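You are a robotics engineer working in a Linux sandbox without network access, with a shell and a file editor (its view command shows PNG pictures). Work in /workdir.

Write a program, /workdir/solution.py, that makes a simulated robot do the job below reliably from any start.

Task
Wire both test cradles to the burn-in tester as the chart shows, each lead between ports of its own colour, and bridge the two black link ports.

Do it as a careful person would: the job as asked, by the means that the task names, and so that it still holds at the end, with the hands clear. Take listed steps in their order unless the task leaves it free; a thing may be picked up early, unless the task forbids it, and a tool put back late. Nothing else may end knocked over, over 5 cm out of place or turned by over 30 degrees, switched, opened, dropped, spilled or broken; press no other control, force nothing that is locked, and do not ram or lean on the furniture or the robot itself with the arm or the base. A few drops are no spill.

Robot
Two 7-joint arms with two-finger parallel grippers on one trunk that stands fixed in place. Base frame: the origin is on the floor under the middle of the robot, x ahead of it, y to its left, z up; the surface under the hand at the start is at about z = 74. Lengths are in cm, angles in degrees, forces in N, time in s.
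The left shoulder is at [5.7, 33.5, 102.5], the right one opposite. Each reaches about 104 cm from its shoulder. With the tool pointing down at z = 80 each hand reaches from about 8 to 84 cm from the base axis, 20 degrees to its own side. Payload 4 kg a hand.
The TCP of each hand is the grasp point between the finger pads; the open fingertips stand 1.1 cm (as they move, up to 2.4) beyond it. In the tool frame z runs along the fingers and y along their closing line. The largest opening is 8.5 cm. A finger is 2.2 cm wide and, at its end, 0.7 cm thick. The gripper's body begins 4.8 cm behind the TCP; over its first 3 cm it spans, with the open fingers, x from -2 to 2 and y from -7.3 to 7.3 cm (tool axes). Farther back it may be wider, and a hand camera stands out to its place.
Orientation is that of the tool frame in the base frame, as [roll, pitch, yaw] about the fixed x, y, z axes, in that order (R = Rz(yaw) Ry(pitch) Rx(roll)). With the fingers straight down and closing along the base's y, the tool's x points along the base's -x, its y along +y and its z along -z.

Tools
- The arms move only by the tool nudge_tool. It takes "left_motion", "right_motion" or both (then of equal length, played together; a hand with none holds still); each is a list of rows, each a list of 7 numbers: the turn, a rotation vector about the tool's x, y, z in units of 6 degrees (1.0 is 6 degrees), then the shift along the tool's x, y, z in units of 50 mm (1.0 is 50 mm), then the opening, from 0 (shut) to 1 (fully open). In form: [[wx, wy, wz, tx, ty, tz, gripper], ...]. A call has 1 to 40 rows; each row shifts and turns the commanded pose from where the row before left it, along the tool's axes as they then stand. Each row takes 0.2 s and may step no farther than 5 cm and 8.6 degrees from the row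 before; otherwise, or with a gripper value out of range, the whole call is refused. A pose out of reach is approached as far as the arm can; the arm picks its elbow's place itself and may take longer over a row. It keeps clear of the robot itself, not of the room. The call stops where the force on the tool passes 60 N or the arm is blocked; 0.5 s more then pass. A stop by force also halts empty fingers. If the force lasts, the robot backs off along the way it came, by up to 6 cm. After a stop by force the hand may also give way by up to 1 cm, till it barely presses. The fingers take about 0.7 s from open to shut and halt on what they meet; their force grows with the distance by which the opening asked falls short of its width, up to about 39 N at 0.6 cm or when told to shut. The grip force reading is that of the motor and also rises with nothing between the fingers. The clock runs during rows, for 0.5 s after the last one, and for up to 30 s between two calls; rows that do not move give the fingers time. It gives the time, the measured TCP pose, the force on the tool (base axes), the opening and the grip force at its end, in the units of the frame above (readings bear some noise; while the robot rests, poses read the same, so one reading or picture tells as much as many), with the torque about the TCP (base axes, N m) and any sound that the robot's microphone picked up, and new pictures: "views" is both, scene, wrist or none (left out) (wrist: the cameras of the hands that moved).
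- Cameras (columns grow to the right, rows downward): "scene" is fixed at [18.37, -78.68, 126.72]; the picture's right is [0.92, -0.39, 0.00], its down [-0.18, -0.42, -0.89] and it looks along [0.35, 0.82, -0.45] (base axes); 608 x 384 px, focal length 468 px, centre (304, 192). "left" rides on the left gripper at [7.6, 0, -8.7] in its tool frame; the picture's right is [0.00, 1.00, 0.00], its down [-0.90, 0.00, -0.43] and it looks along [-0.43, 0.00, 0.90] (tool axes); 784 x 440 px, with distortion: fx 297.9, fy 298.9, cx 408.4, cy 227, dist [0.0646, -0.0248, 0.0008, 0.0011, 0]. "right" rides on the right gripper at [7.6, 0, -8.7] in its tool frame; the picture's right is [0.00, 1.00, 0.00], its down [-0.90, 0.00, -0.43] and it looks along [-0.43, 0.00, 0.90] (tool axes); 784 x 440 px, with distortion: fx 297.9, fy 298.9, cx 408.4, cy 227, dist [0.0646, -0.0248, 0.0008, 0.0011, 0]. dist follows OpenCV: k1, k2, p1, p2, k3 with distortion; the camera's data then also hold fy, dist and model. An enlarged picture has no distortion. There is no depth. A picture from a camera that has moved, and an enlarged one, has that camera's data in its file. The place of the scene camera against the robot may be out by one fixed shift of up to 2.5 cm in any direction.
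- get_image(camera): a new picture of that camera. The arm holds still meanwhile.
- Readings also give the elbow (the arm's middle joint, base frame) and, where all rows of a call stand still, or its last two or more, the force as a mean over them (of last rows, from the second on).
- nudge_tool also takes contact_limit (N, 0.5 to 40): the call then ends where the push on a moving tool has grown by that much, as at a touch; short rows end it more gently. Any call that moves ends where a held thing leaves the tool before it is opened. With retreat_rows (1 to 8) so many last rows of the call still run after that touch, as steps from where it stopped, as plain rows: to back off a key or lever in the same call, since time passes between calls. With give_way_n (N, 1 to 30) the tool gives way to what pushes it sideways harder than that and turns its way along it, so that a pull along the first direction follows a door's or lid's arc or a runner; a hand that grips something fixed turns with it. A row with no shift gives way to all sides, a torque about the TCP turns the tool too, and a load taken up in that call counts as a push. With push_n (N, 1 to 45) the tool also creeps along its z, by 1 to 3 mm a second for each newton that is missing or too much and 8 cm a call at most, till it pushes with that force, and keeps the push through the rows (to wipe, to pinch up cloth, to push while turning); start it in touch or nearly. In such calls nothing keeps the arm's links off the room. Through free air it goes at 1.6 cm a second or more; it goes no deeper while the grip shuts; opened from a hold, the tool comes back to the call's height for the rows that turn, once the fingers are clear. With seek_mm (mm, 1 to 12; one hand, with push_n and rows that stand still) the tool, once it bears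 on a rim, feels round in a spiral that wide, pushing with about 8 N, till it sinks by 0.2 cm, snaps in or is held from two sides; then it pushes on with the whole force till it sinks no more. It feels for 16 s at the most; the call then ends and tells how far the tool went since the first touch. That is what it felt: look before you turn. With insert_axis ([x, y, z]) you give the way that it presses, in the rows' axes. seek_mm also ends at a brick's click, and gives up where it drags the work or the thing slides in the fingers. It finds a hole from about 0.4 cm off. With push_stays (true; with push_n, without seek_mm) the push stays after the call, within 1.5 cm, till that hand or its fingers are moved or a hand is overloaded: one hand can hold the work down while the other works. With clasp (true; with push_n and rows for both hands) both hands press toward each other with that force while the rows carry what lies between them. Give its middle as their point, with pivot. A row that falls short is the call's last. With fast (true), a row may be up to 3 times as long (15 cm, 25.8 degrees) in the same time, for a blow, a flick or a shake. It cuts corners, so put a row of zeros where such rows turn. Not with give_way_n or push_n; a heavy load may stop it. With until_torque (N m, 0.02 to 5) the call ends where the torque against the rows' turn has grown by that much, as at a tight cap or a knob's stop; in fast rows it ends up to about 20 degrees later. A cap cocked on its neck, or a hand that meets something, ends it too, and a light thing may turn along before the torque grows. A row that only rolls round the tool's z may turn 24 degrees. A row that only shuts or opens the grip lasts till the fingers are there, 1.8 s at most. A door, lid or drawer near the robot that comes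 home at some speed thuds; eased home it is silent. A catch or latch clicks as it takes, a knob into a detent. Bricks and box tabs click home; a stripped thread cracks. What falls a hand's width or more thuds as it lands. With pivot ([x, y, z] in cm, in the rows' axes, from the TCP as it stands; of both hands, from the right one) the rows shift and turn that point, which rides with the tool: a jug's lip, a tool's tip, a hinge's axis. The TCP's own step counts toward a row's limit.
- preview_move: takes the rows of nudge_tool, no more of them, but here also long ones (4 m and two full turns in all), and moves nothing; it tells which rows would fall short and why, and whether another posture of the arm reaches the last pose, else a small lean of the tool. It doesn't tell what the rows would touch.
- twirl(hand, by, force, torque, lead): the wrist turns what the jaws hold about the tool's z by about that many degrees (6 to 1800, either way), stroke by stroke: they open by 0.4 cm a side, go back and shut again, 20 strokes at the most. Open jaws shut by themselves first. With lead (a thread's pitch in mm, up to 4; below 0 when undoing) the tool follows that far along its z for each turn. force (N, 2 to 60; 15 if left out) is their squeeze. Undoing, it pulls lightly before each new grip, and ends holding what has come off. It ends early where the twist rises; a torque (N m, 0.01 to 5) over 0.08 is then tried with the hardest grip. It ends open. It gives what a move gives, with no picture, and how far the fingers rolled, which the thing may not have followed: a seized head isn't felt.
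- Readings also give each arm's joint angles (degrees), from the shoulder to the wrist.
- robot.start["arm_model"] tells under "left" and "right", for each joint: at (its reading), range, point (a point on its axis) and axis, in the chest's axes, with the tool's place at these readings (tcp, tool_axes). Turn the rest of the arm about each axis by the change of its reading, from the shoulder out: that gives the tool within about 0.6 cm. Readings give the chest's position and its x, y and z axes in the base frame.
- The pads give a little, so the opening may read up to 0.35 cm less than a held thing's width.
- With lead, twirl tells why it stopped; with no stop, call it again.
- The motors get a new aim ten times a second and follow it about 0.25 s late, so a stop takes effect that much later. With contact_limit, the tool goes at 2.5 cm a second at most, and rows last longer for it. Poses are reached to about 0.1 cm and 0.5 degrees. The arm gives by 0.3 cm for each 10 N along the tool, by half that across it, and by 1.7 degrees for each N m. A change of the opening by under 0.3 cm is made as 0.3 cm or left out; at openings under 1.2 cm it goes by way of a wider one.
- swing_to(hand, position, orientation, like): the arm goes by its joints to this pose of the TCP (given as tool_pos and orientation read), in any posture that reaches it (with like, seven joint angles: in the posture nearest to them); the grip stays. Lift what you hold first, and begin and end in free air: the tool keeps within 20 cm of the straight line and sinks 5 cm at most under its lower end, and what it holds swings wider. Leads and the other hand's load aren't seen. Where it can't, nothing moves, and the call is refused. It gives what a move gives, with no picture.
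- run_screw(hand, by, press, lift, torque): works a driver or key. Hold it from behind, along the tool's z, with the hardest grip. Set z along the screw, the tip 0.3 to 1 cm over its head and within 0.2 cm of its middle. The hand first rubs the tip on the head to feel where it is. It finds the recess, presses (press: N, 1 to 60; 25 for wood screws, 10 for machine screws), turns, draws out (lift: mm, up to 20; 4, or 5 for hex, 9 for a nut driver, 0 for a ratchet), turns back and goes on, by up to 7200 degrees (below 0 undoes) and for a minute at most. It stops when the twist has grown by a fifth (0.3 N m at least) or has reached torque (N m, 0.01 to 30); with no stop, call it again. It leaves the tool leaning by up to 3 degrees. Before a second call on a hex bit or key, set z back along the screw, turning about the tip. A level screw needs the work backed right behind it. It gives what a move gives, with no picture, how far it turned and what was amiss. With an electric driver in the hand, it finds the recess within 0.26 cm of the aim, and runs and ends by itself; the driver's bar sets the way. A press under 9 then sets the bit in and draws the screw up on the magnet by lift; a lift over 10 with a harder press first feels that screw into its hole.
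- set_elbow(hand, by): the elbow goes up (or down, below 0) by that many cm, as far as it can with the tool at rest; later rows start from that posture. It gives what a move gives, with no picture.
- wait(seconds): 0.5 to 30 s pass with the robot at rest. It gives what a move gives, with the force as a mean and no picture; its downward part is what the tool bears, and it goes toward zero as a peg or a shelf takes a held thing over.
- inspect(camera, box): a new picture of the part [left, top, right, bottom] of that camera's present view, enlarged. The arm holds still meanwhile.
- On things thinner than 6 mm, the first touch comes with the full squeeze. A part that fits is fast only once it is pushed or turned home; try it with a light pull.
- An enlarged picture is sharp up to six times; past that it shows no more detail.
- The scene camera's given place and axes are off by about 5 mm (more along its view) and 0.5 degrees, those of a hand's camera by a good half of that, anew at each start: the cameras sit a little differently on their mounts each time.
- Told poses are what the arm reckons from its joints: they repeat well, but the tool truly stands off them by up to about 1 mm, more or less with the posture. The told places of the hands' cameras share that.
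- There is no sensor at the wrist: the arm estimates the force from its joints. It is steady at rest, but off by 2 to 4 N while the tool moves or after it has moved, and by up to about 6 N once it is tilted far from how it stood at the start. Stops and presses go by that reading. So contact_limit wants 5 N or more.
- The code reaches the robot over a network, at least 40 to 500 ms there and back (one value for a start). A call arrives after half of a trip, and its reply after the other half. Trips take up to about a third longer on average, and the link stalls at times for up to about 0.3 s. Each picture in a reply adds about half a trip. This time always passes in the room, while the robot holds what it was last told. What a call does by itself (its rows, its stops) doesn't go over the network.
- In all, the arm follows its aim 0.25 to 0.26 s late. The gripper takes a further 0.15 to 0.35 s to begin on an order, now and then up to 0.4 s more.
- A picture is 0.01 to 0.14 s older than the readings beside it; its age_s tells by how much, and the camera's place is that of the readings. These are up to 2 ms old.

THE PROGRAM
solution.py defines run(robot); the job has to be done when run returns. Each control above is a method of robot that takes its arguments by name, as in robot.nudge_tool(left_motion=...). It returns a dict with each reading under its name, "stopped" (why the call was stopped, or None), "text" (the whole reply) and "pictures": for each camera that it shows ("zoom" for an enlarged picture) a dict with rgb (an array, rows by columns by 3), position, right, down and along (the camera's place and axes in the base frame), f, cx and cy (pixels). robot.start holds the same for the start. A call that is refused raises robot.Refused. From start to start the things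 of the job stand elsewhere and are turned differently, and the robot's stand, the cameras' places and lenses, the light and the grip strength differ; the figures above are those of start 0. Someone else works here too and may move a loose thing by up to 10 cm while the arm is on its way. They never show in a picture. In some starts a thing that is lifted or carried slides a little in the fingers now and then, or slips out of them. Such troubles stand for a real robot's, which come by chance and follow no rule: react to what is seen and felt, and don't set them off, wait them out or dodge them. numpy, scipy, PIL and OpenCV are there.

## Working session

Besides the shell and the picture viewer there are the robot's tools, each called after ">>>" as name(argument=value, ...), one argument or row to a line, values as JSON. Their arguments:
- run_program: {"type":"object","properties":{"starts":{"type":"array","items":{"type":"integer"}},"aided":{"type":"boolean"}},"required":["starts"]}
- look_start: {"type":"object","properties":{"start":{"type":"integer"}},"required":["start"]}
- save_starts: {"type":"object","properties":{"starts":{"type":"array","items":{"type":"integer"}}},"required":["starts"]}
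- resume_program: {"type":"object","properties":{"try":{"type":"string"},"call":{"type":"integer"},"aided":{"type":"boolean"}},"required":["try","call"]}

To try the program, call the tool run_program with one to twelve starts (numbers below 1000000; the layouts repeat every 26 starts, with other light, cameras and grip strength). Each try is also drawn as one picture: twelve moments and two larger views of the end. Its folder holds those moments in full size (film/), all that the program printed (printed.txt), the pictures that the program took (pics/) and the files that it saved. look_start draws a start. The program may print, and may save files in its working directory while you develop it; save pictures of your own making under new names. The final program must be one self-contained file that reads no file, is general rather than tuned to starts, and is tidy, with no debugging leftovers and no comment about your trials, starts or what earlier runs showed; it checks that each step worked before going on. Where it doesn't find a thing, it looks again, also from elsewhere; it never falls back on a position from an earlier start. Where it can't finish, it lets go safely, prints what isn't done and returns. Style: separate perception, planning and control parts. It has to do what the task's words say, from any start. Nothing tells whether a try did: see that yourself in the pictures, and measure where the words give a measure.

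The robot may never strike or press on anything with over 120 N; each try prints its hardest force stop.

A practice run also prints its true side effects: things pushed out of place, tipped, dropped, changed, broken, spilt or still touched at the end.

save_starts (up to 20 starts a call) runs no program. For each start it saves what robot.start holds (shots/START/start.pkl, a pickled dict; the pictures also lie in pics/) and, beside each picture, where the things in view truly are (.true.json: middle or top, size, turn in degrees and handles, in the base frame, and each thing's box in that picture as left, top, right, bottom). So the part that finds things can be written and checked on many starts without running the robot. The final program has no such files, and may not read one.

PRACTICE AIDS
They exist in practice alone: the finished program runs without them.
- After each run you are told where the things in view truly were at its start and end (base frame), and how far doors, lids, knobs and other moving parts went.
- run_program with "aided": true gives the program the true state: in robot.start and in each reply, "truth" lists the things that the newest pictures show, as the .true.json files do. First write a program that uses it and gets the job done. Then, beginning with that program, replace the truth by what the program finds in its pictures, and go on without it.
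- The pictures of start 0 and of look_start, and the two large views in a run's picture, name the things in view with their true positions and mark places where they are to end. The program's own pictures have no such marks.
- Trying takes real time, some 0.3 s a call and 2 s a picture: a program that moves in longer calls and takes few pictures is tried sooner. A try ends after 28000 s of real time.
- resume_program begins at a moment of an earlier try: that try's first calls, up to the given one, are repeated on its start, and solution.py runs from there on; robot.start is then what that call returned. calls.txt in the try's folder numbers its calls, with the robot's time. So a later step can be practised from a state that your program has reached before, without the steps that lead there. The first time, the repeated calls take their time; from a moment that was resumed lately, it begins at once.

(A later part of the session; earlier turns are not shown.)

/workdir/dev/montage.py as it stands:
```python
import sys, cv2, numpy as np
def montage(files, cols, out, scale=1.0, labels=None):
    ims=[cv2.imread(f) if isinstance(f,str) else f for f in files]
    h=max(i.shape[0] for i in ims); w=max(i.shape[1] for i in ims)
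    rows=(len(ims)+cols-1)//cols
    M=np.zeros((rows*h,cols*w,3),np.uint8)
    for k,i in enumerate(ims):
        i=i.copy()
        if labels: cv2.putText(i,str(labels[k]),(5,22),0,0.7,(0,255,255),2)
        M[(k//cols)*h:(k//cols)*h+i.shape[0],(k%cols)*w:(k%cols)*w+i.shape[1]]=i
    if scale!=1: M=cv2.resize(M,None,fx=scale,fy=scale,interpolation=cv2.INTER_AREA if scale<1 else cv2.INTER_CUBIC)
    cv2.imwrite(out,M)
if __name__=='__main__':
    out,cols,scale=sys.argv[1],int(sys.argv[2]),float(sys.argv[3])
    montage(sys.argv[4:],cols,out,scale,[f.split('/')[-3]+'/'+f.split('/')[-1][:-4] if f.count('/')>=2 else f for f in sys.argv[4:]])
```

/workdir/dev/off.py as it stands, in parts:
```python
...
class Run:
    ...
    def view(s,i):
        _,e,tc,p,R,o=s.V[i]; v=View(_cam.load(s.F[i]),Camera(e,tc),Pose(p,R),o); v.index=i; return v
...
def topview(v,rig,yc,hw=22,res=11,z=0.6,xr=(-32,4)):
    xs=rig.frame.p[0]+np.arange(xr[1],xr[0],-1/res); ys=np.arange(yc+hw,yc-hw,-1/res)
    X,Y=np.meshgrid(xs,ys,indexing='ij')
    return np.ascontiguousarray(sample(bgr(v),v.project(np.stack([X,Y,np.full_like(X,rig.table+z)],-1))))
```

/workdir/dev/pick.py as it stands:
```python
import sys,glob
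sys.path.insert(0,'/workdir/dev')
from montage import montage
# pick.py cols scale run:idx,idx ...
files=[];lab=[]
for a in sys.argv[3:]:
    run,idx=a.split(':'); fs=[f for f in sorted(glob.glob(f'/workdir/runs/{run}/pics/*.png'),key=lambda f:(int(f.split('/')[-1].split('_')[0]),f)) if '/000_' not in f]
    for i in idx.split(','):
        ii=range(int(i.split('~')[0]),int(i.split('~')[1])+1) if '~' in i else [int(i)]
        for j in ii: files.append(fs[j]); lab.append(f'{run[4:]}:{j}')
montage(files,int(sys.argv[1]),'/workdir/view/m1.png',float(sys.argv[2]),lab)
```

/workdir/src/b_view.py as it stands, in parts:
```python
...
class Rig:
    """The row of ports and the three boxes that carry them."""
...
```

>>> run_program(
  starts=[100,101,102,104],
)

```text
start 100: the program ran to its end; ended at 1649 s after 847 calls; force stops 0; side effects: none; picture: runs/010_start100/film.png
truly, at the start (base frame, cm): red test lead middle [48.1, 22.2, 74.3]; red test plug middle [59.9, 23.2, 74.6], turned -95.0 degrees; red test plug middle [58.8, 19.3, 74.6], turned -95.0 degrees; blue test lead middle [40.4, 6.9, 74.3]; blue test plug middle [52.1, 8.9, 74.6], turned -89.0 degrees; blue test plug middle [51.4, 4.9, 74.6], turned -89.0 degrees; green test lead middle [47.6, 30.7, 74.3]; green test plug middle [59.3, 32.8, 74.6], turned -89.0 degrees; green test plug middle [58.5, 28.8, 74.6], turned -89.0 degrees; yellow test lead middle [42.2, 13.9, 74.3]; yellow test plug middle [53.9, 16.0, 74.6], turned -89.0 degrees; yellow test plug middle [53.1, 12.0, 74.6], turned -89.0 degrees; red test lead middle [42.7, -28.3, 74.3]; red test plug middle [53.2, -22.8, 74.6], turned -73.0 degrees; red test plug middle [53.8, -26.8, 74.7], turned -73.0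 degrees; blue test lead middle [44.4, -9.2, 74.3]
truly, at the end (base frame, cm): red test lead middle [51.3, 16.5, 75.2]; red test plug middle [61.0, 23.6, 74.6], turned -75.0 degrees; red test plug middle [63.3, 13.0, 78.2], turned -90.0 degrees; blue test lead middle [52.8, 18.2, 76.5]; blue test plug middle [63.3, 25.5, 78.2], turned -90.0 degrees; blue test plug middle [63.3, 10.0, 78.2], turned -90.0 degrees; green test lead middle [52.7, 14.6, 76.6]; green test plug middle [63.3, 22.5, 78.2], turned -90.0 degrees; green test plug middle [63.3, 7.0, 78.2], turned -90.0 degrees; yellow test lead middle [53.4, 12.8, 76.5]; yellow test plug middle [63.3, 19.5, 78.2], turned -90.0 degrees; yellow test plug middle [63.3, 4.0, 78.2], turned -90.0 degrees; red test lead middle [53.0, -16.1, 76.5]; red test plug middle [63.3, -7.0, 78.2], turned -90.0 degrees; red test plug middle [63.3, -22.5, 78.2], turned -90.0 degrees; blue test lead middle [52.9, -17.1, 76.3]
Not wired: red from cradle A to tester

start 101: the program ran to its end; ended at 1495 s after 794 calls; force stops 0; side effects: none; picture: runs/010_start101/film.png
truly, at the start (base frame, cm): red test lead middle [38.9, 25.8, 74.2]; red test plug middle [50.4, 28.8, 74.6], turned -85.0 degrees; red test plug middle [50.0, 24.8, 74.6], turned -85.0 degrees; blue test lead middle [48.0, 19.0, 74.3]; blue test plug middle [59.8, 18.2, 74.6], turned -103.0 degrees; blue test plug middle [58.1, 14.5, 74.6], turned -103.0 degrees; green test lead middle [44.3, 39.4, 74.3]; green test plug middle [56.0, 41.3, 74.6], turned -89.0 degrees; green test plug middle [55.2, 37.3, 74.6], turned -95.0 degrees; yellow test lead middle [52.4, 33.7, 74.3]; yellow test plug middle [64.3, 33.0, 74.6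], turned -103.0 degrees; yellow test plug middle [62.6, 29.3, 74.6], turned -103.0 degrees; red test lead middle [49.5, -13.3, 74.3]; red test plug middle [61.3, -12.5, 74.6], turned -93.0 degrees; red test plug middle [60.3, -16.0, 74.6], turned -97.0 degrees; blue test lead middle [48.0, 0.8, 74.3]
truly, at the end (base frame, cm): red test lead middle [58.4, 28.6, 76.4]; red test plug middle [68.3, 38.5, 78.2], turned -89.0 degrees; red test plug middle [68.3, 23.0, 78.2], turned -90.0 degrees; blue test lead middle [58.0, 26.8, 76.4]; blue test plug middle [68.4, 35.5, 78.2], turned -90.0 degrees; blue test plug middle [68.3, 20.0, 78.2], turned -90.0 degrees; green test lead middle [57.7, 25.0, 76.5]; green test plug middle [68.3, 32.5, 78.2], turned -90.0 degrees; green test plug middle [68.3, 17.0, 78.2], turned -90.0 degrees; yellow test lead middle [57.8, 24.8, 75.5]; yellow test plug middle [66.8, 34.4, 74.7], turned -86.0 degrees; yellow test plug middle [68.3, 14.0, 78.2], turned -91.0 degrees; red test lead middle [58.6, -7.4, 76.6]; red test plug middle [68.3, 3.0, 78.2], turned -89.0 degrees; red test plug middle [68.3, -12.5, 78.2], turned -90.0 degrees; blue test lead middle [57.8, -7.9, 76.4]
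Not wired: yellow from cradle A to tester

start 102: the program ran to its end; ended at 1932 s after 1102 calls; force stops 0; side effects: none; picture: runs/010_start102/film.png
truly, at the start (base frame, cm): red test lead middle [41.3, 34.3, 74.3]; red test plug middle [53.2, 33.4, 74.6], turned -104.0 degrees; red test plug middle [51.4, 29.7, 74.6], turned -104.0 degrees; blue test lead middle [47.7, 17.5, 74.5]; blue test plug middle [59.8, 17.7, 74.7], turned -101.0 degrees; blue test plug middle [57.5, 11.9, 74.7], turned -107.0 degrees; green test lead middle [53.4, 38.7, 74.3]; green test plug middle [64.6, 42.7, 74.6], turned -80.0 degrees; green test plug middle [64.5, 38.6, 74.6], turned -80.0 degrees; yellow test lead middle [50.5, 19.3, 74.3]; yellow test plug middle [59.3, 27.4, 74.6], turned -58.0 degrees; yellow test plug middle [60.8, 23.6, 74.6], turned -57.0 degrees; red test lead middle [45.1, -13.0, 74.4]; red test plug middle [56.3, -13.8, 74.6], turned -104.0 degrees; red test plug middle [56.1, -16.6, 74.6], turned -102.0 degrees; blue test lead middle [46.7, -0.4, 74.3]
truly, at the end (base frame, cm): red test lead middle [57.8, 30.6, 76.5]; red test plug middle [68.3, 38.5, 78.2], turned -90.0 degrees; red test plug middle [68.3, 23.0, 78.2], turned -90.0 degrees; blue test lead middle [57.9, 27.0, 77.4]; blue test plug middle [68.4, 35.5, 78.2], turned 90.0 degrees; blue test plug middle [68.3, 20.0, 78.2], turned -90.0 degrees; green test lead middle [57.8, 24.6, 76.4]; green test plug middle [68.4, 32.5, 78.2], turned -90.0 degrees; green test plug middle [68.3, 17.0, 78.2], turned -90.0 degrees; yellow test lead middle [57.8, 21.7, 76.3]; yellow test plug middle [68.3, 29.5, 78.2], turned -90.0 degrees; yellow test plug middle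 [68.3, 14.0, 78.2], turned -90.0 degrees; red test lead middle [58.1, -6.4, 76.3]; red test plug middle [68.3, 3.0, 78.1], turned -90.0 degrees; red test plug middle [68.3, -12.5, 78.2], turned -90.0 degrees; blue test lead middle [57.8, -7.7, 76.4]
Not wired: yellow from tester to cradle B

start 104: the program ran to its end; ended at 1534 s after 879 calls; force stops 0; side effects: none; picture: runs/010_start104/film.png
truly, at the start (base frame, cm): red test lead middle [44.5, 19.9, 74.4]; red test plug middle [55.9, 23.7, 74.6], turned -80.0 degrees; red test plug middle [55.4, 19.5, 74.6], turned -82.0 degrees; blue test lead middle [42.6, 7.6, 74.3]; blue test plug middle [54.4, 8.4, 74.6], turned -96.0 degrees; blue test plug middle [53.3, 4.5, 74.6], turned -96.0 degrees; green test lead middle [44.5, 34.0, 74.3]; green test plug middle [56.2, 32.5, 74.6], turned -107.0 degrees; green test plug middle [54.3, 28.9, 74.6], turned -107.0 degrees; yellow test lead middle [43.1, 14.3, 74.4]; yellow test plug middle [54.8, 16.1, 74.6], turned -89.0 degrees; yellow test plug middle [54.1, 12.1, 74.6], turned -90.0 degrees; red test lead middle [42.9, -21.0, 74.4]; red test plug middle [55.1, -23.4, 74.6], turned -108.0 degrees; red test plug middle [52.0, -26.4, 74.6], turned -106.0 degrees; blue test lead middle [47.0, -11.4, 74.4]
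truly, at the end (base frame, cm): red test lead middle [52.8, 20.5, 76.2]; red test plug middle [63.3, 28.5, 78.2], turned -90.0 degrees; red test plug middle [63.3, 13.0, 78.2], turned -90.0 degrees; blue test lead middle [52.9, 17.2, 76.5]; blue test plug middle [63.3, 25.5, 78.2], turned -90.0 degrees; blue test plug middle [63.3, 10.0, 78.2], turned -90.0 degrees; green test lead middle [52.8, 15.2, 76.5]; green test plug middle [63.3, 22.5, 78.2], turned -90.0 degrees; green test plug middle [63.3, 7.0, 78.2], turned -90.0 degrees; yellow test lead middle [52.8, 11.6, 76.3]; yellow test plug middle [63.3, 19.5, 78.2], turned -90.0 degrees; yellow test plug middle [63.3, 4.0, 78.2], turned -90.0 degrees; red test lead middle [55.2, -18.7, 77.2]; red test plug middle [63.3, -7.1, 78.2], turned -89.0 degrees; red test plug middle [63.3, -22.5, 78.2], turned -90.0 degrees; blue test lead middle [56.0, -15.2, 75.9]
Not wired: blue from tester to cradle B
```

```bash
cd /workdir && python dev/sum.py 010
```

```text
== 010_start100 L22 25 steps 6 slides t 1648.4 wall 49777 52420 Not wired: red from cradle A to tester
  29 blu(52,9|1)>1 g0.0 SEEK-1.43
  39 blu(52,6|-57)>5 g0.5 SEEK-0.94
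  66 yel(57,10|-30)>7 g1.1 e[-0.9,-1.7] SEEK-1.07
  76 gre(58,29|0)>6 g0.0 SEEK-1.06
  86 gre(59,31|49)>2 g0.0 SEEK-1.19
  96 red(59,19|-5)>4 g1.4 e[-0.2,-2.9] SEEK-0.56 home105(0.77,0.78)F home106(0.17,0.22)T home107(0.15,0.2)F FAILED the plug did not go home
  108 red(60,13|-4)>4 g1.0 SEEK-1.04 NOSTEP 0 NOSTEP 0 NOSTEP 0 OUT (3, np.float64(0.22)) NOSTEP 0
  150 red(53,-23|17)>10 g0.0 SEEK-0.96
  160 red(56,-28|-43)>14 g1.4 e[0.8,0.8] rq1.0(0.02,-0.51)
  184 yel(55,-15|-4)>13 g0.0 SEEK-0.94
  194 yel(58,-22|-16)>17 g0.9 e[0.3,1.1] SEEK-0.99
  218 blu(56,-7|0)>11 g1.3 e[-2.5,1.5] SEEK-0.97
  228 blu(60,-14|-6)>15 g0.6 FAILED something is in the way of the fingers
  241 blu(60,-13|-3)>15 g2.1 e[-2.0,0.1] SEEK-0.95
  261 gre(57,-37|-69)>16 g0.0 SEEK-0.98 home270(0.13,0.14)T NOSTEP 0 NOSTEP 0 NOSTEP 0 OUT (3, np.float64(0.24)) NOSTEP 0
== 010_start101 L23 22 steps 4 slides t 1494.5 wall 49782 52218 Not wired: yellow from cradle A to tester
  9 bla(62,6|-19)>9 g0.0 SEEK-1.02
  29 red(50,25|4)>4 g0.0 SEEK-1.07
  39 red(51,30|30)>0 g0.5 SEEK-0.92
  49 blu(60,18|-13)>1 g0.0 SEEK-1.08
  59 blu(58,15|-63)>5 g0.0 SEEK-0.97
  69 yel(62,29|-15)>7 g0.0 SEEK-0.95
  79 gre(55,37|-5)>6 g0.0 SEEK-1.28
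  89 gre(57,40|75)>2 g0.0 NOSTEP 0 OUT (7, np.float64(0.2)) NOSTEP 0 NOSTEP 0 NOSTEP 0
  152 red(61,-13|-3)>10 g0.0 SEEK-1.01
  162 red(61,-16|-41)>14 g0.0 SEEK-1.08
  172 yel(60,-5|1)>13 g0.4 SEEK-1.03
  182 yel(64,-12|-15)>17 g0.9 e[0.3,1.1] SEEK-1.03
  192 blu(59,2|-4)>11 g0.9 e[-0.5,1.0] SEEK-1.03
  202 blu(63,-6|-23)>15 g1.1 e[0.4,1.1] SEEK-0.98
  212 gre(52,-24|-16)>16 g0.6 SEEK-1.17 home221(0.19,0.7)F home222(0.15,0.64)F home223(0.08,0.62)F FAILED the plug did not go home
  241 gre(63,-25|-67)>12 g0.6 NOSTEP 0 NOSTEP 0 NOSTEP 0 NOSTEP 0
== 010_start102 L24 31 steps 10 slides t 1932.0 wall 49777 52807 Not wired: yellow from tester to cradle B
  40 bla(64,1|-36)>9 g0.0 SEEK-1.46
  50 yel(61,23|33)>7 g0.0 SEEK-1.02
  60 yel(59,27|50)>3 g0.0 SEEK-0.91
  94 gre(60,41|67)>2 g0.0 SEEK-1.14
  114 red(56,36|63)>0 g0.0 SEEK-1.01
  124 blu(59,15|16)>1 g2.1 e[3.0,-2.9] SEEK-1.05
  134 blu(62,11|-39)>5 g1.3 e[-1.5,1.2] SEEK-1.35
  172 red(57,-14|-14)>10 g1.1 e[0.2,1.1] SEEK-1.0
  182 red(56,-16|-61)>14 g0.0 SEEK-1.07
  226 yel(63,-6|-19)>17 g0.6 SEEK-0.98
  236 blu(58,2|2)>11 g0.9 e[-0.0,1.2] SEEK-1.13
  246 blu(62,-6|-24)>15 g2.3 e[-4.4,-3.1] s253q0.57(0.41,-0.39,-7.76) home255(-0.16,0.5)F home256(-0.66,0.26)T NOSTEP 0 NOSTEP 0 NOSTEP 0 OUT (10, np.float64(0.32))
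  275 red(68,3|0)>10 g0.0 home281(0.29,0.06)F home282(0.2,0.1)F home283(0.16,0.1)F FAILED the plug did not go home
  291 red(63,3|47)>10 g1.8 NOSTEP 0 NOSTEP 0 NOSTEP 0 OUT (10, np.float64(0.3))
  319 red(68,3|0)>10 g0.0 home325(0.22,0.08)F home326(-0.06,0.1)F NOSTEP 0 OUT (10, np.float64(0.26)) NOSTEP 0 NOSTEP 0 OUT (10, np.float64(0.32)) (14, np.float64(0.24))
  345 red(68,3|0)>10 g0.0 home351(0.3,0.06)F home352(-0.08,0.14)F home353(-0.14,0.06)F NOSTEP 0 OUT (10, np.float64(0.24)) NOSTEP 0 NOSTEP 0 OUT (10, np.float64(0.26)) NOSTEP 0 NOSTEP 0 NOSTEP 0 NOSTEP 0 OUT (10, np.float64(0.26)) NOSTEP 0
== 010_start104 L0 27 steps 9 slides t 1534.2 wall 49772 52588 Not wired: blue from tester to cradle B
  9 red(55,19|8)>4 g0.2 SEEK-0.94
  29 bla(53,1|0)>8 g0.0 SEEK-1.16
  39 bla(54,-6|-32)>9 g0.4 SEEK-0.95
  49 blu(54,8|-6)>1 g0.0 SEEK-1.08
  69 yel(55,17|-14)>3 g0.0 SEEK-0.96
  79 yel(56,11|-36)>7 g1.1 e[-1.1,-1.6] SEEK-0.99
  89 gre(54,29|-16)>6 g1.0 e[0.3,1.1] SEEK-1.11 OUT (7, np.float64(0.2))
  99 gre(56,32|48)>2 g0.5 SEEK-1.08
  137 red(55,-24|-18)>10 g0.2 SEEK-1.17
  184 blu(59,-7|8)>11 g1.6 e[1.1,2.7] FAILED the plug was held back on the way
  191 blu(59,-11|5)>(52,-7) g1.5 e[1.9,0.1] NOTE snag 1
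  212 yel(59,-15|-29)>(53,-15) g1.3 e[-1.7,0.9] FAILED something is in the way of the fingers
  232 blu(56,-11|5)>15 g2.0 SEEK-1.24
  242 yel(60,-11|10)>13 g1.5 SEEK-0.91 home251(0.32,0.54)F
  253 yel(58,-22|-42)>17 g1.9 e[1.3,1.4] rq1.0(0.43,-0.47) s260q0.47(0.11,-0.48,37.44) s261q0.32(-0.59,0.08,15.63) nohole SEEK-0.85 home262(0.44,1.24)F home263(-0.47,0.32)T NOSTEP 0 NOSTEP 0 NOSTEP 0 OUT (13, np.float64(0.24)) NOSTEP 0 NOSTEP 0 NOSTEP 0 NOSTEP 0 NOSTEP 0
```

```bash
cd /workdir && grep -A22 "^STEP red \[50" runs/010_start101/log.txt | head -24 | cut -c1-215; echo; grep -E "^  hole" runs/010_start101/log.txt | tr '\n' ' '; echo; grep -E "^  gap" runs/010_start10[12]/log.txt | awk '{printf "%s ",$3}'; echo; grep -E "^  gap" runs/009*/log.txt | awk '{printf "%s ",$3}'
```

```text
  hole [-0.0, -0.01, -0.03]   hole [-0.0, -0.01, -0.03]   hole [0.0, 0.02, -0.01]   hole [-0.0, -0.01, -0.03]   hole [0.0, 0.0, -0.03]   hole [0.0, 0.01, -0.05]   hole [0.0, 0.0, -0.04]   hole [0.0, 0.01, -0.03]   hole [0.0, 0.01, -0.04]   hole [-0.0, -0.02, -0.05]   hole [-0.0, -0.04, -0.06]   hole [-0.0, -0.01, -0.02]   hole [-0.0, -0.02, -0.06]   hole [-0.0, -0.01, -0.04]   hole [-0.0, -0.0, -0.05]   hole [-0.0, -0.02, -0.03]   hole [-0.0, -0.03, -0.05]   hole [-0.0, -0.01, -0.06] 
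-0.22 -0.52 -0.07 0.01 -0.13 -0.11 -0.09 -0.24 -0.51 -0.11 -0.16 -0.18 -0.02 -0.03 -0.12 -0.18 -0.45 -0.46 -0.47 -0.2 -0.11 -0.1 -0.48 -0.2 -0.4 -0.06 -0.1 -0.12 -0.15 -0.12 -0.48 -0.47 -0.1 -0.24 -0.54 -0.45 
-0.46 -0.39 -0.51 -0.5 -0.55 -0.44 -0.42 -0.46 0.07 -0.5 -0.51 -0.5 -0.54 -0.49 -0.49 -0.49 -0.49 
```

```bash
cd /workdir && for r in 100 101 102 104; do grep -B2 NOSTEP runs/010_start$r/log.txt | grep SCENE | awk 'NR%4==1' | cut -c1-200; done; cd dev; cat > t9.py <<'E'
from off import *
# t9.py run:first ... : two top views of a survey near a point
ims=[];lab=[]
for a in sys.argv[1:]:
    n,i=a.split(':'); R=Run(n); i=int(i); idx,ports,low,high,_=min(R.S,key=lambda x:abs(x[0][0]-i)); rig=Rig(ports); s=1 if low[1]-rig.frame.p[1]>-30 else -1; yc=rig.frame.p[1]+s*19
    j=min(idx,key=lambda i:np.linalg.norm(R.V[i][3][:2]-[rig.frame.p[0]-7,yc]))
    ims.append(topview(R.view(j),rig,yc,20,11,1.0,(-24,3))); lab.append(f'{n[9:]}:{idx[0]}')
montage(ims,4,'/workdir/view/m1.png',1,lab)
E
python t9.py 010_start100:118 010_start100:272 010_start101:99 010_start102:258 010_start104:265 010_start101:224 010_start104:191 010_start104:242
```

```text
(no output)
```

View /workdir/view/m1.png

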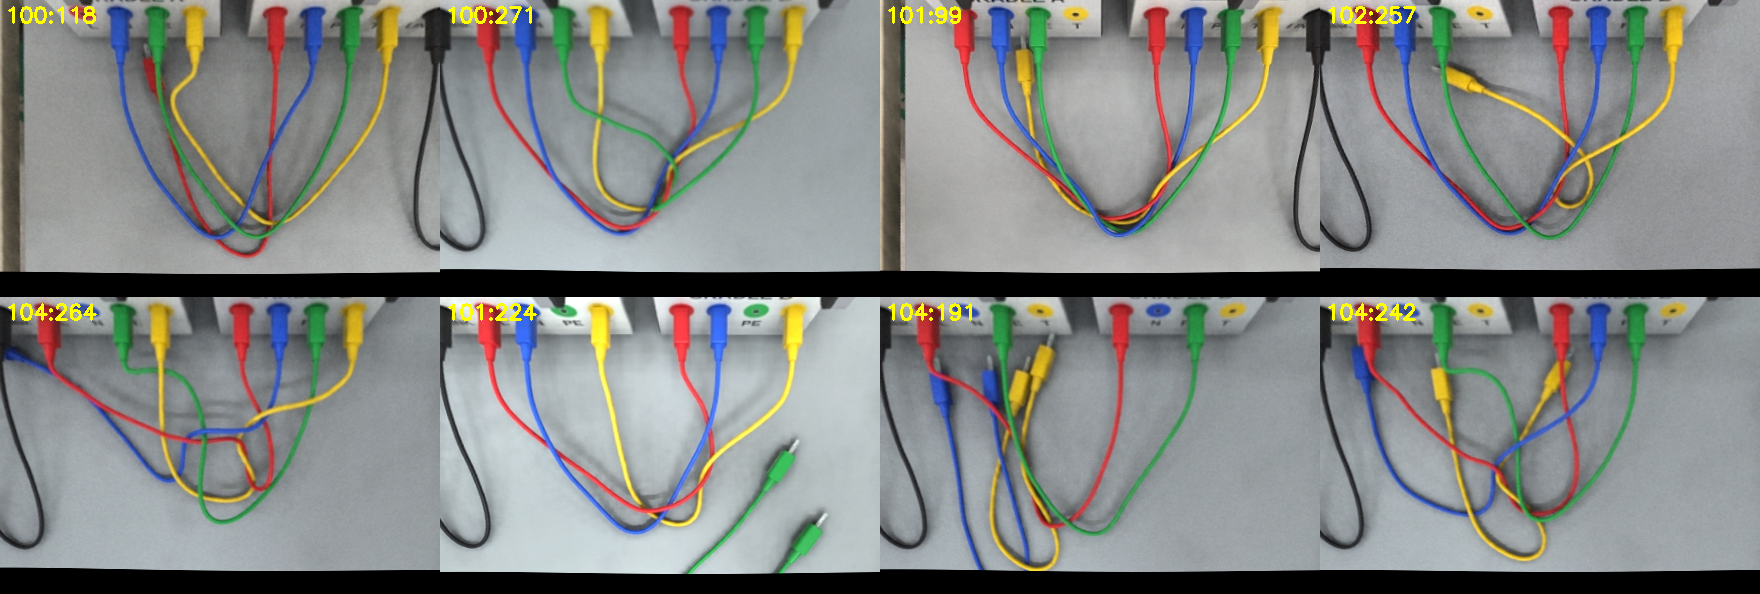

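```bash
cd /workdir && f(){ grep -B1 -E "^  gap" $1 | grep -v "^--" | paste - - | sed -E 's/.*F (\[[^]]*\]).*gap (.*)/\1 \2;/' | tr '\n' ' '; echo; }; f runs/010_start101/log.txt; f runs/009_start24/log.txt;  f runs/009_start20/log.txt; grep -A32 "^STEP red \[4" runs/010_start101/log.txt | tail -22 | head -19 | cut -c1-200
```

```text
[-0.4, 1.4, 0.3] -0.22; [-3.6, 2.5, 2.7] -0.52; [0.0, 1.8, -0.7] -0.07; [0.3, 0.4, 0.7] 0.01; [-0.7, -0.4, 0.9] -0.13; [-0.2, 0.6, 0.7] -0.11; [0.2, -0.1, -1.0] -0.09; [1.7, 0.7, 0.3] -0.24; [-2.7, -0.4, 0.9] -0.51; [-0.9, 1.3, -0.9] -0.11; [-1.0, 2.4, -0.5] -0.16; [-1.1, 0.5, -1.7] -0.18; [-1.3, 1.5, -0.8] -0.02; [-0.3, 0.6, -0.1] -0.03; [-0.6, 2.3, -0.7] -0.12; [-2.9, 0.8, -1.0] -0.18; [-5.6, -0.5, 0.2] -0.45; [-5.4, -0.1, 0.3] -0.46; 
[-5.0, 0.3, -0.3] -0.5; [-3.5, -1.6, -1.5] -0.51; [-6.4, -1.9, 1.8] -0.5; [-3.0, -1.5, 1.1] -0.54; [-6.8, -0.8, -0.1] -0.49; [-3.9, 0.4, -0.9] -0.49; [-4.0, 1.9, 2.2] -0.49; [-3.8, -1.0, -1.4] -0.49; 
[-4.0, -1.2, 2.0] -0.39; [-2.4, -1.7, 1.2] -0.51; [-5.0, 2.2, 2.0] -0.5; [-3.5, 0.5, 0.8] -0.55; [-4.7, 0.2, -0.3] -0.44; [-4.8, -0.6, 2.9] -0.42; [-6.4, 0.3, 2.2] -0.46; [-0.5, -0.6, 1.6] 0.07; 
  hole [0.0, 0.02, -0.01]
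   mv l t 187.5 2 {'contact_limit': 9.0} [65.29, 23.01, 80.18] [-179.8, 9.0, 179.8] F [0.2, -0.1, 0.3] w 1.27 j7 -38.8 []
   mv l t 189.4 5 {'contact_limit': 7} [65.86, 22.93, 80.19] [179.8, 8.6, -179.7] F [0.0, 1.8, -0.7] w 1.27 j7 -38.6 ["stopped in row 5 (left hand): the force on the tool changed by as much as was ask
  gap -0.07
   mv l t 193.2 4 {'push_n': 12, 'seek_mm': 5, 'insert_axis': [-0.9887426627744692, -0.005789606361964748, 0.1495139701426796]} [66.91, 23.01, 80.38] [-179.8, 7.3, 179.8] F [-0.9, 0.3, 0.9] w 1.27 j7 
  seek gap -1.07
   mv l t 195.1 6 {'contact_limit': 34} [67.5, 23.0, 80.33] [180.0, 5.8, 179.7] F [-21.6, 3.0, 5.9] w 1.32 j7 -33.7 ['heard: snap']
  HOME 4 -0.0 True [-21.6, 3.0, 5.9]
   mv l t 196.2 2 {} [67.48, 23.01, 80.28] [-179.8, 6.7, 179.8] F [-4.2, 0.2, -1.9] w 1.27 j7 -34.5 []
  relaxed 38 -0.02 0.02 [-4.2, 0.2, -1.9]
   mv l t 198.5 2 {} [67.49, 23.01, 80.29] [-179.8, 6.7, 179.8] F [1.4, 0.4, -1.0] w 1.88 j7 -34.5 []
   mv l t 203.5 11 {'contact_limit': 9.0} [66.5, 23.04, 90.6] [-179.8, 7.2, 179.8] F [0.5, 2.2, -0.5] w 1.88 j7 -31.5 []
   mv l t 205.3 3 {} [62.54, 27.52, 94.0] [179.8, -5.0, 179.8] F [-0.3, 2.7, -1.0] w 8.53 j7 -23.5 []
   mv l t 207.7 6 {} [64.56, 44.55, 93.93] [-179.8, -5.3, -180.0] F [1.2, 1.3, 0.4] w 8.53 j7 -5.7 []
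   mv l t 210.0 6 {} [48.52, 36.44, 93.93] [-179.7, -4.8, -180.0] F [0.4, 1.8, -1.5] w 8.53 j7 -19.5 []
   mv l t 212.2 6 {} [46.57, 19.5, 93.95] [179.7, -4.9, -179.9] F [0.1, 0.6, -1.5] w 8.53 j7 -40.8 []
   mv l t 214.7 6 {} [48.66, 2.49, 93.95] [-179.8, -5.1, -180.0] F [-1.1, -0.2, -0.2] w 8.53 j7 -54.4 []
   mv l t 216.9 6 {} [63.5, 10.61, 94.09] [179.9, -5.0, 179.9] F [-0.7, 2.0, -0.6] w 8.53 j7 -35.0 []
SCENE 39 cpu 3.42 wall 50012 red(51.1,30.0,0.8|30 q0.96) blu(59.6,2.2,0.7|-4 q0.98) blu(57.9,14.6,0.8|-13 q0.97) blu(58.6,-1.8,0.7|-2 q0.96) blu(59.7,18.3,0.8|-13 q0.91) gre(55.8,41.4,0.7|0 q1.00) gre
```

```bash
cd /workdir && grep -E "^  relaxed" runs/010_start10[0-4]/log.txt | awk '{printf "%s/%s ",$4,$5}'; echo; grep -E "^  sight" runs/010_start101/log.txt | cut -c9-70 | paste - - | head -18; cd dev; python pick.py 6 0.42 010_start100:103~107 010_start101:219~223 010_start102:253~256,281 010_start104:249~251,260~263
```

```text
0.01/0.1 0.04/0.16 0.04/0.02 -0.03/0.3 0.08/0.14 0.07/0.08 0.0/0.06 0.01/0.04 0.77/0.78 0.17/0.22 0.15/0.2 -0.01/0.18 0.05/0.1 -0.05/0.32 0.02/0.12 0.08/0.1 -0.01/0.12 0.03/0.06 -0.03/0.08 0.13/0.14 -0.06/-0.02 -0.07/0.0 -0.02/0.02 0.06/0.06 -0.04/0.0 -0.02/0.04 0.02/0.0 -0.04/0.12 -0.03/0.08 -0.01/0.1 -0.07/0.02 -0.06/0.06 0.02/0.0 0.02/0.08 -0.01/0.1 0.19/0.7 0.15/0.64 0.08/0.62 -0.04/0.08 -0.02/0.06 -0.06/0.22 -0.11/0.14 -0.02/0.02 -0.0/0.06 -0.02/0.06 -0.04/0.1 0.04/0.16 0.03/0.1 0.02/0.28 -0.03/0.1 0.02/0.06 -0.01/0.04 -0.06/0.06 -0.0/0.06 -0.02/0.04 -0.03/0.02 -0.16/0.5 -0.66/0.26 0.29/0.06 0.2/0.1 0.16/0.1 -0.05/0.04 0.22/0.08 -0.06/0.1 0.3/0.06 -0.08/0.14 -0.14/0.06 0.04/0.08 -0.02/0.16 -0.01/0.08 0.0/0.1 -0.02/0.08 -0.02/0.04 -0.07/0.22 0.02/0.1 -0.01/0.0 -0.03/0.04 -0.01/0.1 0.06/0.12 -0.01/0.08 0.02/0.14 -0.04/0.1 0.32/0.54 -0.13/0.12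 0.44/1.24 -0.47/0.32 
16 q 0.65 [0.0, 0.04, -0.02] [0.0, 0.18, -0.08]	17 q 0.6 [0.06, -0.0, 0.03] [0.0, -0.73, -0.02]
26 q 0.65 [-0.03, 0.04, -0.03] [-0.0, 0.22, -0.03]	27 q 0.65 [0.08, -0.0, 0.05] [-0.01, -1.03, 0.04]
36 q 0.7 [0.01, 0.06, 0.02] [0.0, -0.62, -0.1]	37 q 0.7 [-0.02, -0.04, 0.01] [0.0, -0.53, 0.05]
46 q 0.7 [0.25, 0.0, 0.06] [0.0, -0.02, -0.03]	47 q 0.7 [0.01, 0.01, 0.0] [0.0, -0.19, -0.04]
56 q 0.65 [-0.04, 0.01, 0.01] [0.0, -0.56, -0.04]	57 q 0.65 [0.05, 0.03, 0.01] [0.0, -0.28, -0.05]
66 q 0.7 [-0.05, 0.02, -0.01] [0.0, -0.32, -0.01]	67 q 0.75 [0.09, 0.0, 0.02] [0.0, -0.31, -0.06]
76 q 0.65 [0.02, 0.04, 0.02] [0.0, -0.66, -0.07]	77 q 0.65 [-0.04, -0.03, 0.02] [0.01, -0.75, 0.02]
86 q 0.75 [-0.04, 0.02, -0.03] [0.0, 0.1, -0.03]	87 q 0.7 [0.04, 0.01, 0.01] [0.0, -0.35, -0.01]
96 q 0.65 [-0.02, -0.05, -0.02] [-0.0, 0.02, 0.07]	97 q 0.7 [0.03, 0.07, 0.0] [0.0, -0.16, -0.1]
159 q 0.65 [-0.02, -0.03, 0.01] [0.0, -0.6, -0.02]	160 q 0.7 [-0.03, -0.01, 0.0] [0.0, -0.41, -0.05]
169 q 0.8 [-0.04, -0.06, -0.02] [0.0, 0.03, 0.04]	170 q 0.8 [0.09, -0.0, 0.03] [0.0, -0.33, -0.08]
179 q 0.8 [-0.08, -0.06, -0.02] [0.0, -0.3, 0.02]	180 q 0.8 [0.06, 0.02, 0.02] [0.0, -0.45, -0.09]
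189 q 0.65 [0.04, 0.01, 0.04] [0.01, -0.86, -0.04]	190 q 0.75 [-0.07, -0.06, -0.01] [-0.0, -0.26, 0.05]
199 q 0.7 [-0.02, -0.01, 0.01] [0.0, -0.59, 0.02]	200 q 0.75 [-0.0, -0.02, 0.01] [0.0, -0.31, 0.0]
209 q 0.65 [-0.0, -0.04, 0.01] [-0.0, -0.42, 0.05]	210 q 0.65 [-0.0, 0.0, 0.01] [0.0, -0.53, -0.08]
219 q 0.55 [-0.04, -0.04, -0.01] [0.0, -0.32, 0.05]	220 q 0.55 [0.04, -0.01, 0.02] [0.0, -0.36, -0.01]
231 q 0.6 [-0.01, -0.05, 0.01] [0.0, -0.44, 0.04]	232 q 0.65 [-0.02, 0.01, 0.0] [0.0, -0.36, -0.09]
248 q 0.6 [0.0, -0.05, 0.01] [0.0, -0.39, 0.03]	249 q 0.7 [0.01, 0.01, 0.01] [0.0, -0.35, -0.1]
```

View /workdir/view/m1.png

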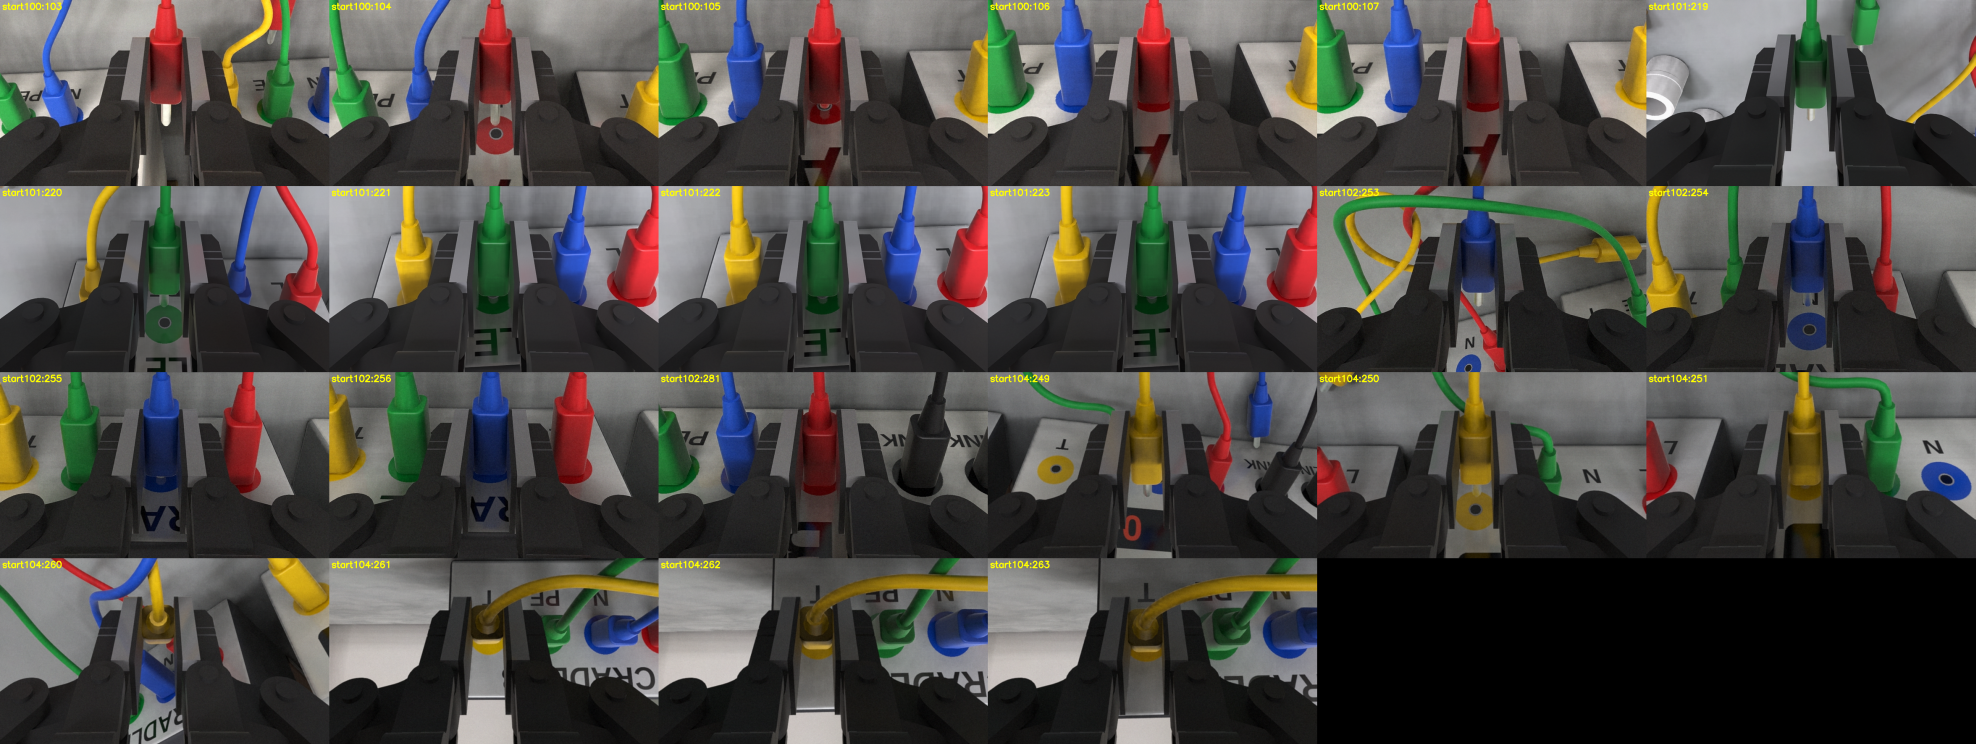

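```bash
cd /workdir && s(){ sed -E 's/\{.insert_axis[^}]*\}//; s/, .insert_axis.: \[[^]]*\]//; s/j7 [^ ]* //; s/contact_limit/cl/; s/   mv . t//' | cut -c1-150; }; grep -A22 "sight 220" runs/010_start101/log.txt | s; echo; grep -B9 -A16 "sight 253" runs/010_start102/log.txt | s; echo; grep -A19 "sight 104" runs/010_start100/log.txt | s; echo;  grep -B8 "sight 260" runs/010_start104/log.txt | s
```

```text
  sight 220 q 0.55 [0.04, -0.01, 0.02] [0.0, -0.36, -0.01]
  hole [-0.0, -0.02, -0.03]
 1187.3 2 {'cl': 9.0} [64.66, -18.6, 80.23] [-180.0, 9.5, 180.0] F [-1.0, 1.0, -0.5] w 1.27 []
 1189.2 5 {'cl': 7} [65.36, -18.62, 80.2] [-180.0, 9.6, 179.9] F [-2.9, 0.8, -1.0] w 1.27 ["stopped in row 5 (right hand): the force on the tool chang
  gap -0.18
 1206.7 4 {'push_n': 12, 'seek_mm': 5} [66.37, -18.69, 80.11] [176.6, 9.1, 179.2] F [-14.0, -5.2, 9.7] w 1.27 ['the right tool went since the first to
  seek gap -1.17
 1208.6 6 {'cl': 34} [66.67, -18.67, 79.96] [177.0, 6.8, 179.4] F [-31.9, -6.3, 13.8] w 1.32 []
  HOME 16 0.21 False [-31.9, -6.3, 13.8]
 1209.9 3 {} [66.63, -18.68, 79.92] [176.5, 8.5, 179.1] F [-8.7, -4.1, 5.2] w 1.32 []
  relaxed 221 0.19 0.7 [-8.7, -4.1, 5.2]
 1211.8 4 {'cl': 10} [66.6, -18.66, 79.9] [176.3, 9.3, 179.0] F [3.4, -3.5, 1.2] w 1.27 []
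 1214.1 8 {'cl': 40} [66.72, -18.67, 79.88] [176.9, 7.1, 179.3] F [-30.3, -6.0, 11.8] w 1.27 []
  HOME 16 0.15 False [-30.3, -6.0, 11.8]
 1215.4 3 {} [66.68, -18.68, 79.86] [176.5, 8.3, 179.1] F [-9.4, -5.3, 4.1] w 1.27 []
  relaxed 222 0.15 0.64 [-9.4, -5.3, 4.1]
 1217.3 4 {'cl': 10} [66.64, -18.67, 79.84] [176.3, 9.3, 179.0] F [3.2, -3.4, -0.1] w 1.27 []
 1219.6 8 {'cl': 40} [66.77, -18.65, 79.89] [176.9, 7.2, 179.4] F [-31.7, -5.7, 12.6] w 1.27 []
  HOME 16 0.1 False [-31.7, -5.7, 12.6]
 1220.9 3 {} [66.74, -18.66, 79.85] [176.5, 8.4, 179.2] F [-9.1, -3.9, 4.1] w 1.27 []
  relaxed 223 0.08 0.62 [-9.1, -3.9, 4.1]
 1223.2 5 {'cl': 10} [66.69, -18.69, 79.82] [176.3, 9.5, 179.1] F [4.4, -2.0, 1.2] w 1.27 []
 1225.5 8 {} [63.19, -18.2, 79.54] [176.1, 9.3, 179.5] F [1.3, 0.9, -2.9] w 1.27 []

  plan cpu 0.7 260
STEP blue [61.57, -5.85, 74.74] -24 port 15 cost -5.73 2.27 open 2.6 tip 0.15 entry [-4.48, -3.19, 0.0] place [57.1, -9.05, 74.65] rank 0
 1317.1 7 {} [56.43, -8.85, 87.45] [179.8, 0.0, 155.5] F [-2.8, -0.7, 2.0] w 0.0 []
 1324.8 18 {'cl': 9.0} [60.65, -5.46, 78.05] [-179.9, 10.0, 155.5] F [-0.6, -1.2, 1.1] w 0.0 []
 1326.4 2 {} [60.64, -5.46, 78.05] [-179.9, 10.0, 155.5] F [-0.8, -1.5, 1.0] w 2.61 []
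  ready 252 q 0.98 [0.1, -0.05, -0.0] 0.31
 1328.8 4 {'cl': 9.0} [60.85, -5.58, 76.82] [-179.9, 10.0, 155.5] F [-1.4, -0.6, -0.9] w 2.61 []
 1330.4 2 {} [60.86, -5.58, 76.82] [-179.9, 10.0, 156.0] F [-0.7, -0.2, 0.9] w 1.28 []
 1336.1 14 {'cl': 12.0} [55.24, -8.24, 83.57] [-179.9, 10.0, 156.0] F [-1.4, 0.8, -1.9] w 1.28 []
  sight 253 q 0.57 [0.41, 0.01, -0.39] [-0.0, -7.76, 0.04]
 1343.2 16 {'cl': 12.0} [64.39, -15.53, 80.81] [180.0, 2.2, 179.9] F [-0.7, 0.0, -0.1] w 1.28 []
  sight 254 q 0.9 [0.0, 0.01, 0.01] [0.0, -0.17, -0.01]
  hole [-0.0, 0.01, -0.02]
 1344.5 2 {'cl': 9.0} [65.03, -15.45, 80.87] [180.0, 2.2, 179.8] F [-1.0, 0.0, 0.1] w 1.28 []
 1346.1 5 {'cl': 7} [66.12, -15.47, 80.8] [180.0, 2.2, 179.9] F [-3.5, -1.1, -0.7] w 1.28 []
  gap -0.54
 1348.3 8 {'cl': 34} [67.4, -15.47, 80.56] [-179.6, 0.6, -179.7] F [-22.1, -2.7, 2.2] w 1.33 []
  HOME 15 -0.15 False [-22.1, -2.7, 2.2]
 1349.2 2 {} [67.36, -15.48, 80.51] [-179.9, 1.7, -179.7] F [-3.1, -0.7, -5.1] w 1.33 []
  relaxed 255 -0.16 0.5 [-3.1, -0.7, -5.1]
 1351.3 6 {'cl': 10} [66.96, -15.49, 80.6] [180.0, 1.9, -179.7] F [-2.4, -1.4, -3.8] w 1.28 ["stopped in row 6 (right hand): the force on the tool cha
 1353.5 8 {'cl': 40} [67.9, -15.47, 80.55] [-179.6, 0.1, -179.6] F [-30.1, -4.0, 2.8] w 1.33 ['heard: snap']
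  HOME 15 -0.62 True [-30.1, -4.0, 2.8]
 1354.7 3 {} [67.85, -15.48, 80.47] [-180.0, 1.8, -179.7] F [-2.9, 1.0, -6.2] w 1.33 []
  relaxed 256 -0.66 0.26 [-2.9, 1.0, -6.2]
 1357.2 2 {} [67.86, -15.48, 80.49] [180.0, 1.7, -179.7] F [-2.3, -0.9, 0.7] w 1.91 []

  sight 104 q 0.75 [-0.04, -0.07, 0.04] [0.0, -1.31, 0.08]
  hole [0.0, -0.01, -0.03]
 580.0 2 {'cl': 9.0} [60.74, 13.02, 80.18] [179.9, 6.6, -179.7] F [-2.3, 0.3, -1.2] w 1.33 []
 582.1 5 {'cl': 7} [61.38, 13.05, 80.01] [179.8, 6.1, 179.7] F [-2.8, 0.7, 0.4] w 1.33 ["stopped in row 5 (left hand): the force on the tool changed b
  gap -0.2
 595.4 4 {'push_n': 12, 'seek_mm': 5} [61.86, 13.09, 80.24] [-179.7, 2.9, 179.2] F [0.8, 1.0, -2.0] w 1.33 ['the left tool went since the first touch:
  seek gap -0.56
 598.1 8 {'cl': 34} [62.22, 13.08, 80.32] [179.7, 0.7, 179.2] F [-3.4, 2.2, 3.2] w 1.33 ["stopped in row 8 (left hand): the force on the tool changed 
  HOME 4 0.77 False [-3.4, 2.2, 3.2]
 599.1 1 {} [62.22, 13.08, 80.32] [179.7, 0.7, 179.2] F [-2.6, 2.1, 3.3] w 1.33 []
  relaxed 105 0.77 0.78 [-2.6, 2.1, 3.3]
 600.6 1 {'cl': 10} [62.22, 13.08, 80.32] [179.7, 0.8, 179.2] F [0.7, 1.6, 2.5] w 1.33 []
 603.4 10 {'cl': 40} [62.92, 13.05, 80.42] [179.0, -1.9, 179.1] F [-31.7, 7.4, 14.1] w 1.33 ['heard: snap']
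  HOME 4 0.18 True [-31.7, 7.4, 14.1]
 604.8 3 {} [62.87, 13.06, 80.39] [179.5, -0.6, 179.4] F [-11.3, 5.3, 9.5] w 1.33 []
  relaxed 106 0.17 0.22 [-11.3, 5.3, 9.5]
 606.9 4 {'cl': 10} [62.84, 13.06, 80.38] [179.7, 0.3, 179.3] F [1.9, 2.7, 3.0] w 1.33 []
 609.3 8 {'cl': 40} [62.97, 13.03, 80.41] [178.9, -1.8, 179.2] F [-32.5, 7.4, 14.5] w 1.33 []
  HOME 4 0.13 False [-32.5, 7.4, 14.5]
 610.6 3 {} [62.88, 13.03, 80.37] [179.5, -0.3, 179.3] F [-11.7, 4.1, 9.2] w 1.33 []

STEP yellow [57.82, -22.1, 74.87] -42 port 17 cost -6.05 1.95 open 2.6 tip 0.35 entry [1.34, 1.48, 0.0] place [59.17, -20.61, 74.87] rank 0
 1330.0 6 {} [58.85, -20.14, 87.46] [179.8, 0.2, 138.2] F [-1.2, -0.7, -1.3] w 0.0 []
 1335.4 13 {'cl': 9.0} [57.23, -21.62, 78.34] [-179.9, 4.6, 137.7] F [-1.0, 0.0, 0.2] w 0.0 []
 1336.9 2 {} [57.26, -21.54, 78.34] [-179.9, 4.6, 137.7] F [0.1, 0.7, 0.5] w 2.56 []
  ready 259 q 1.0 [0.43, -0.47, 0.0] 0.36
 1338.7 5 {'cl': 9.0} [57.34, -22.3, 76.85] [180.0, 5.1, 138.3] F [0.2, 0.9, 1.3] w 2.56 []
 1340.8 2 {} [57.27, -22.34, 76.76] [179.9, 5.1, 138.3] F [-0.8, 0.2, 0.1] w 1.32 []
 1345.0 10 {'cl': 12.0} [58.23, -20.56, 83.5] [179.7, 4.9, 138.1] F [0.1, 0.5, -0.3] w 1.32 []
  sight 260 q 0.47 [0.11, -0.01, -0.48] [-0.01, 37.44, 0.0]
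```

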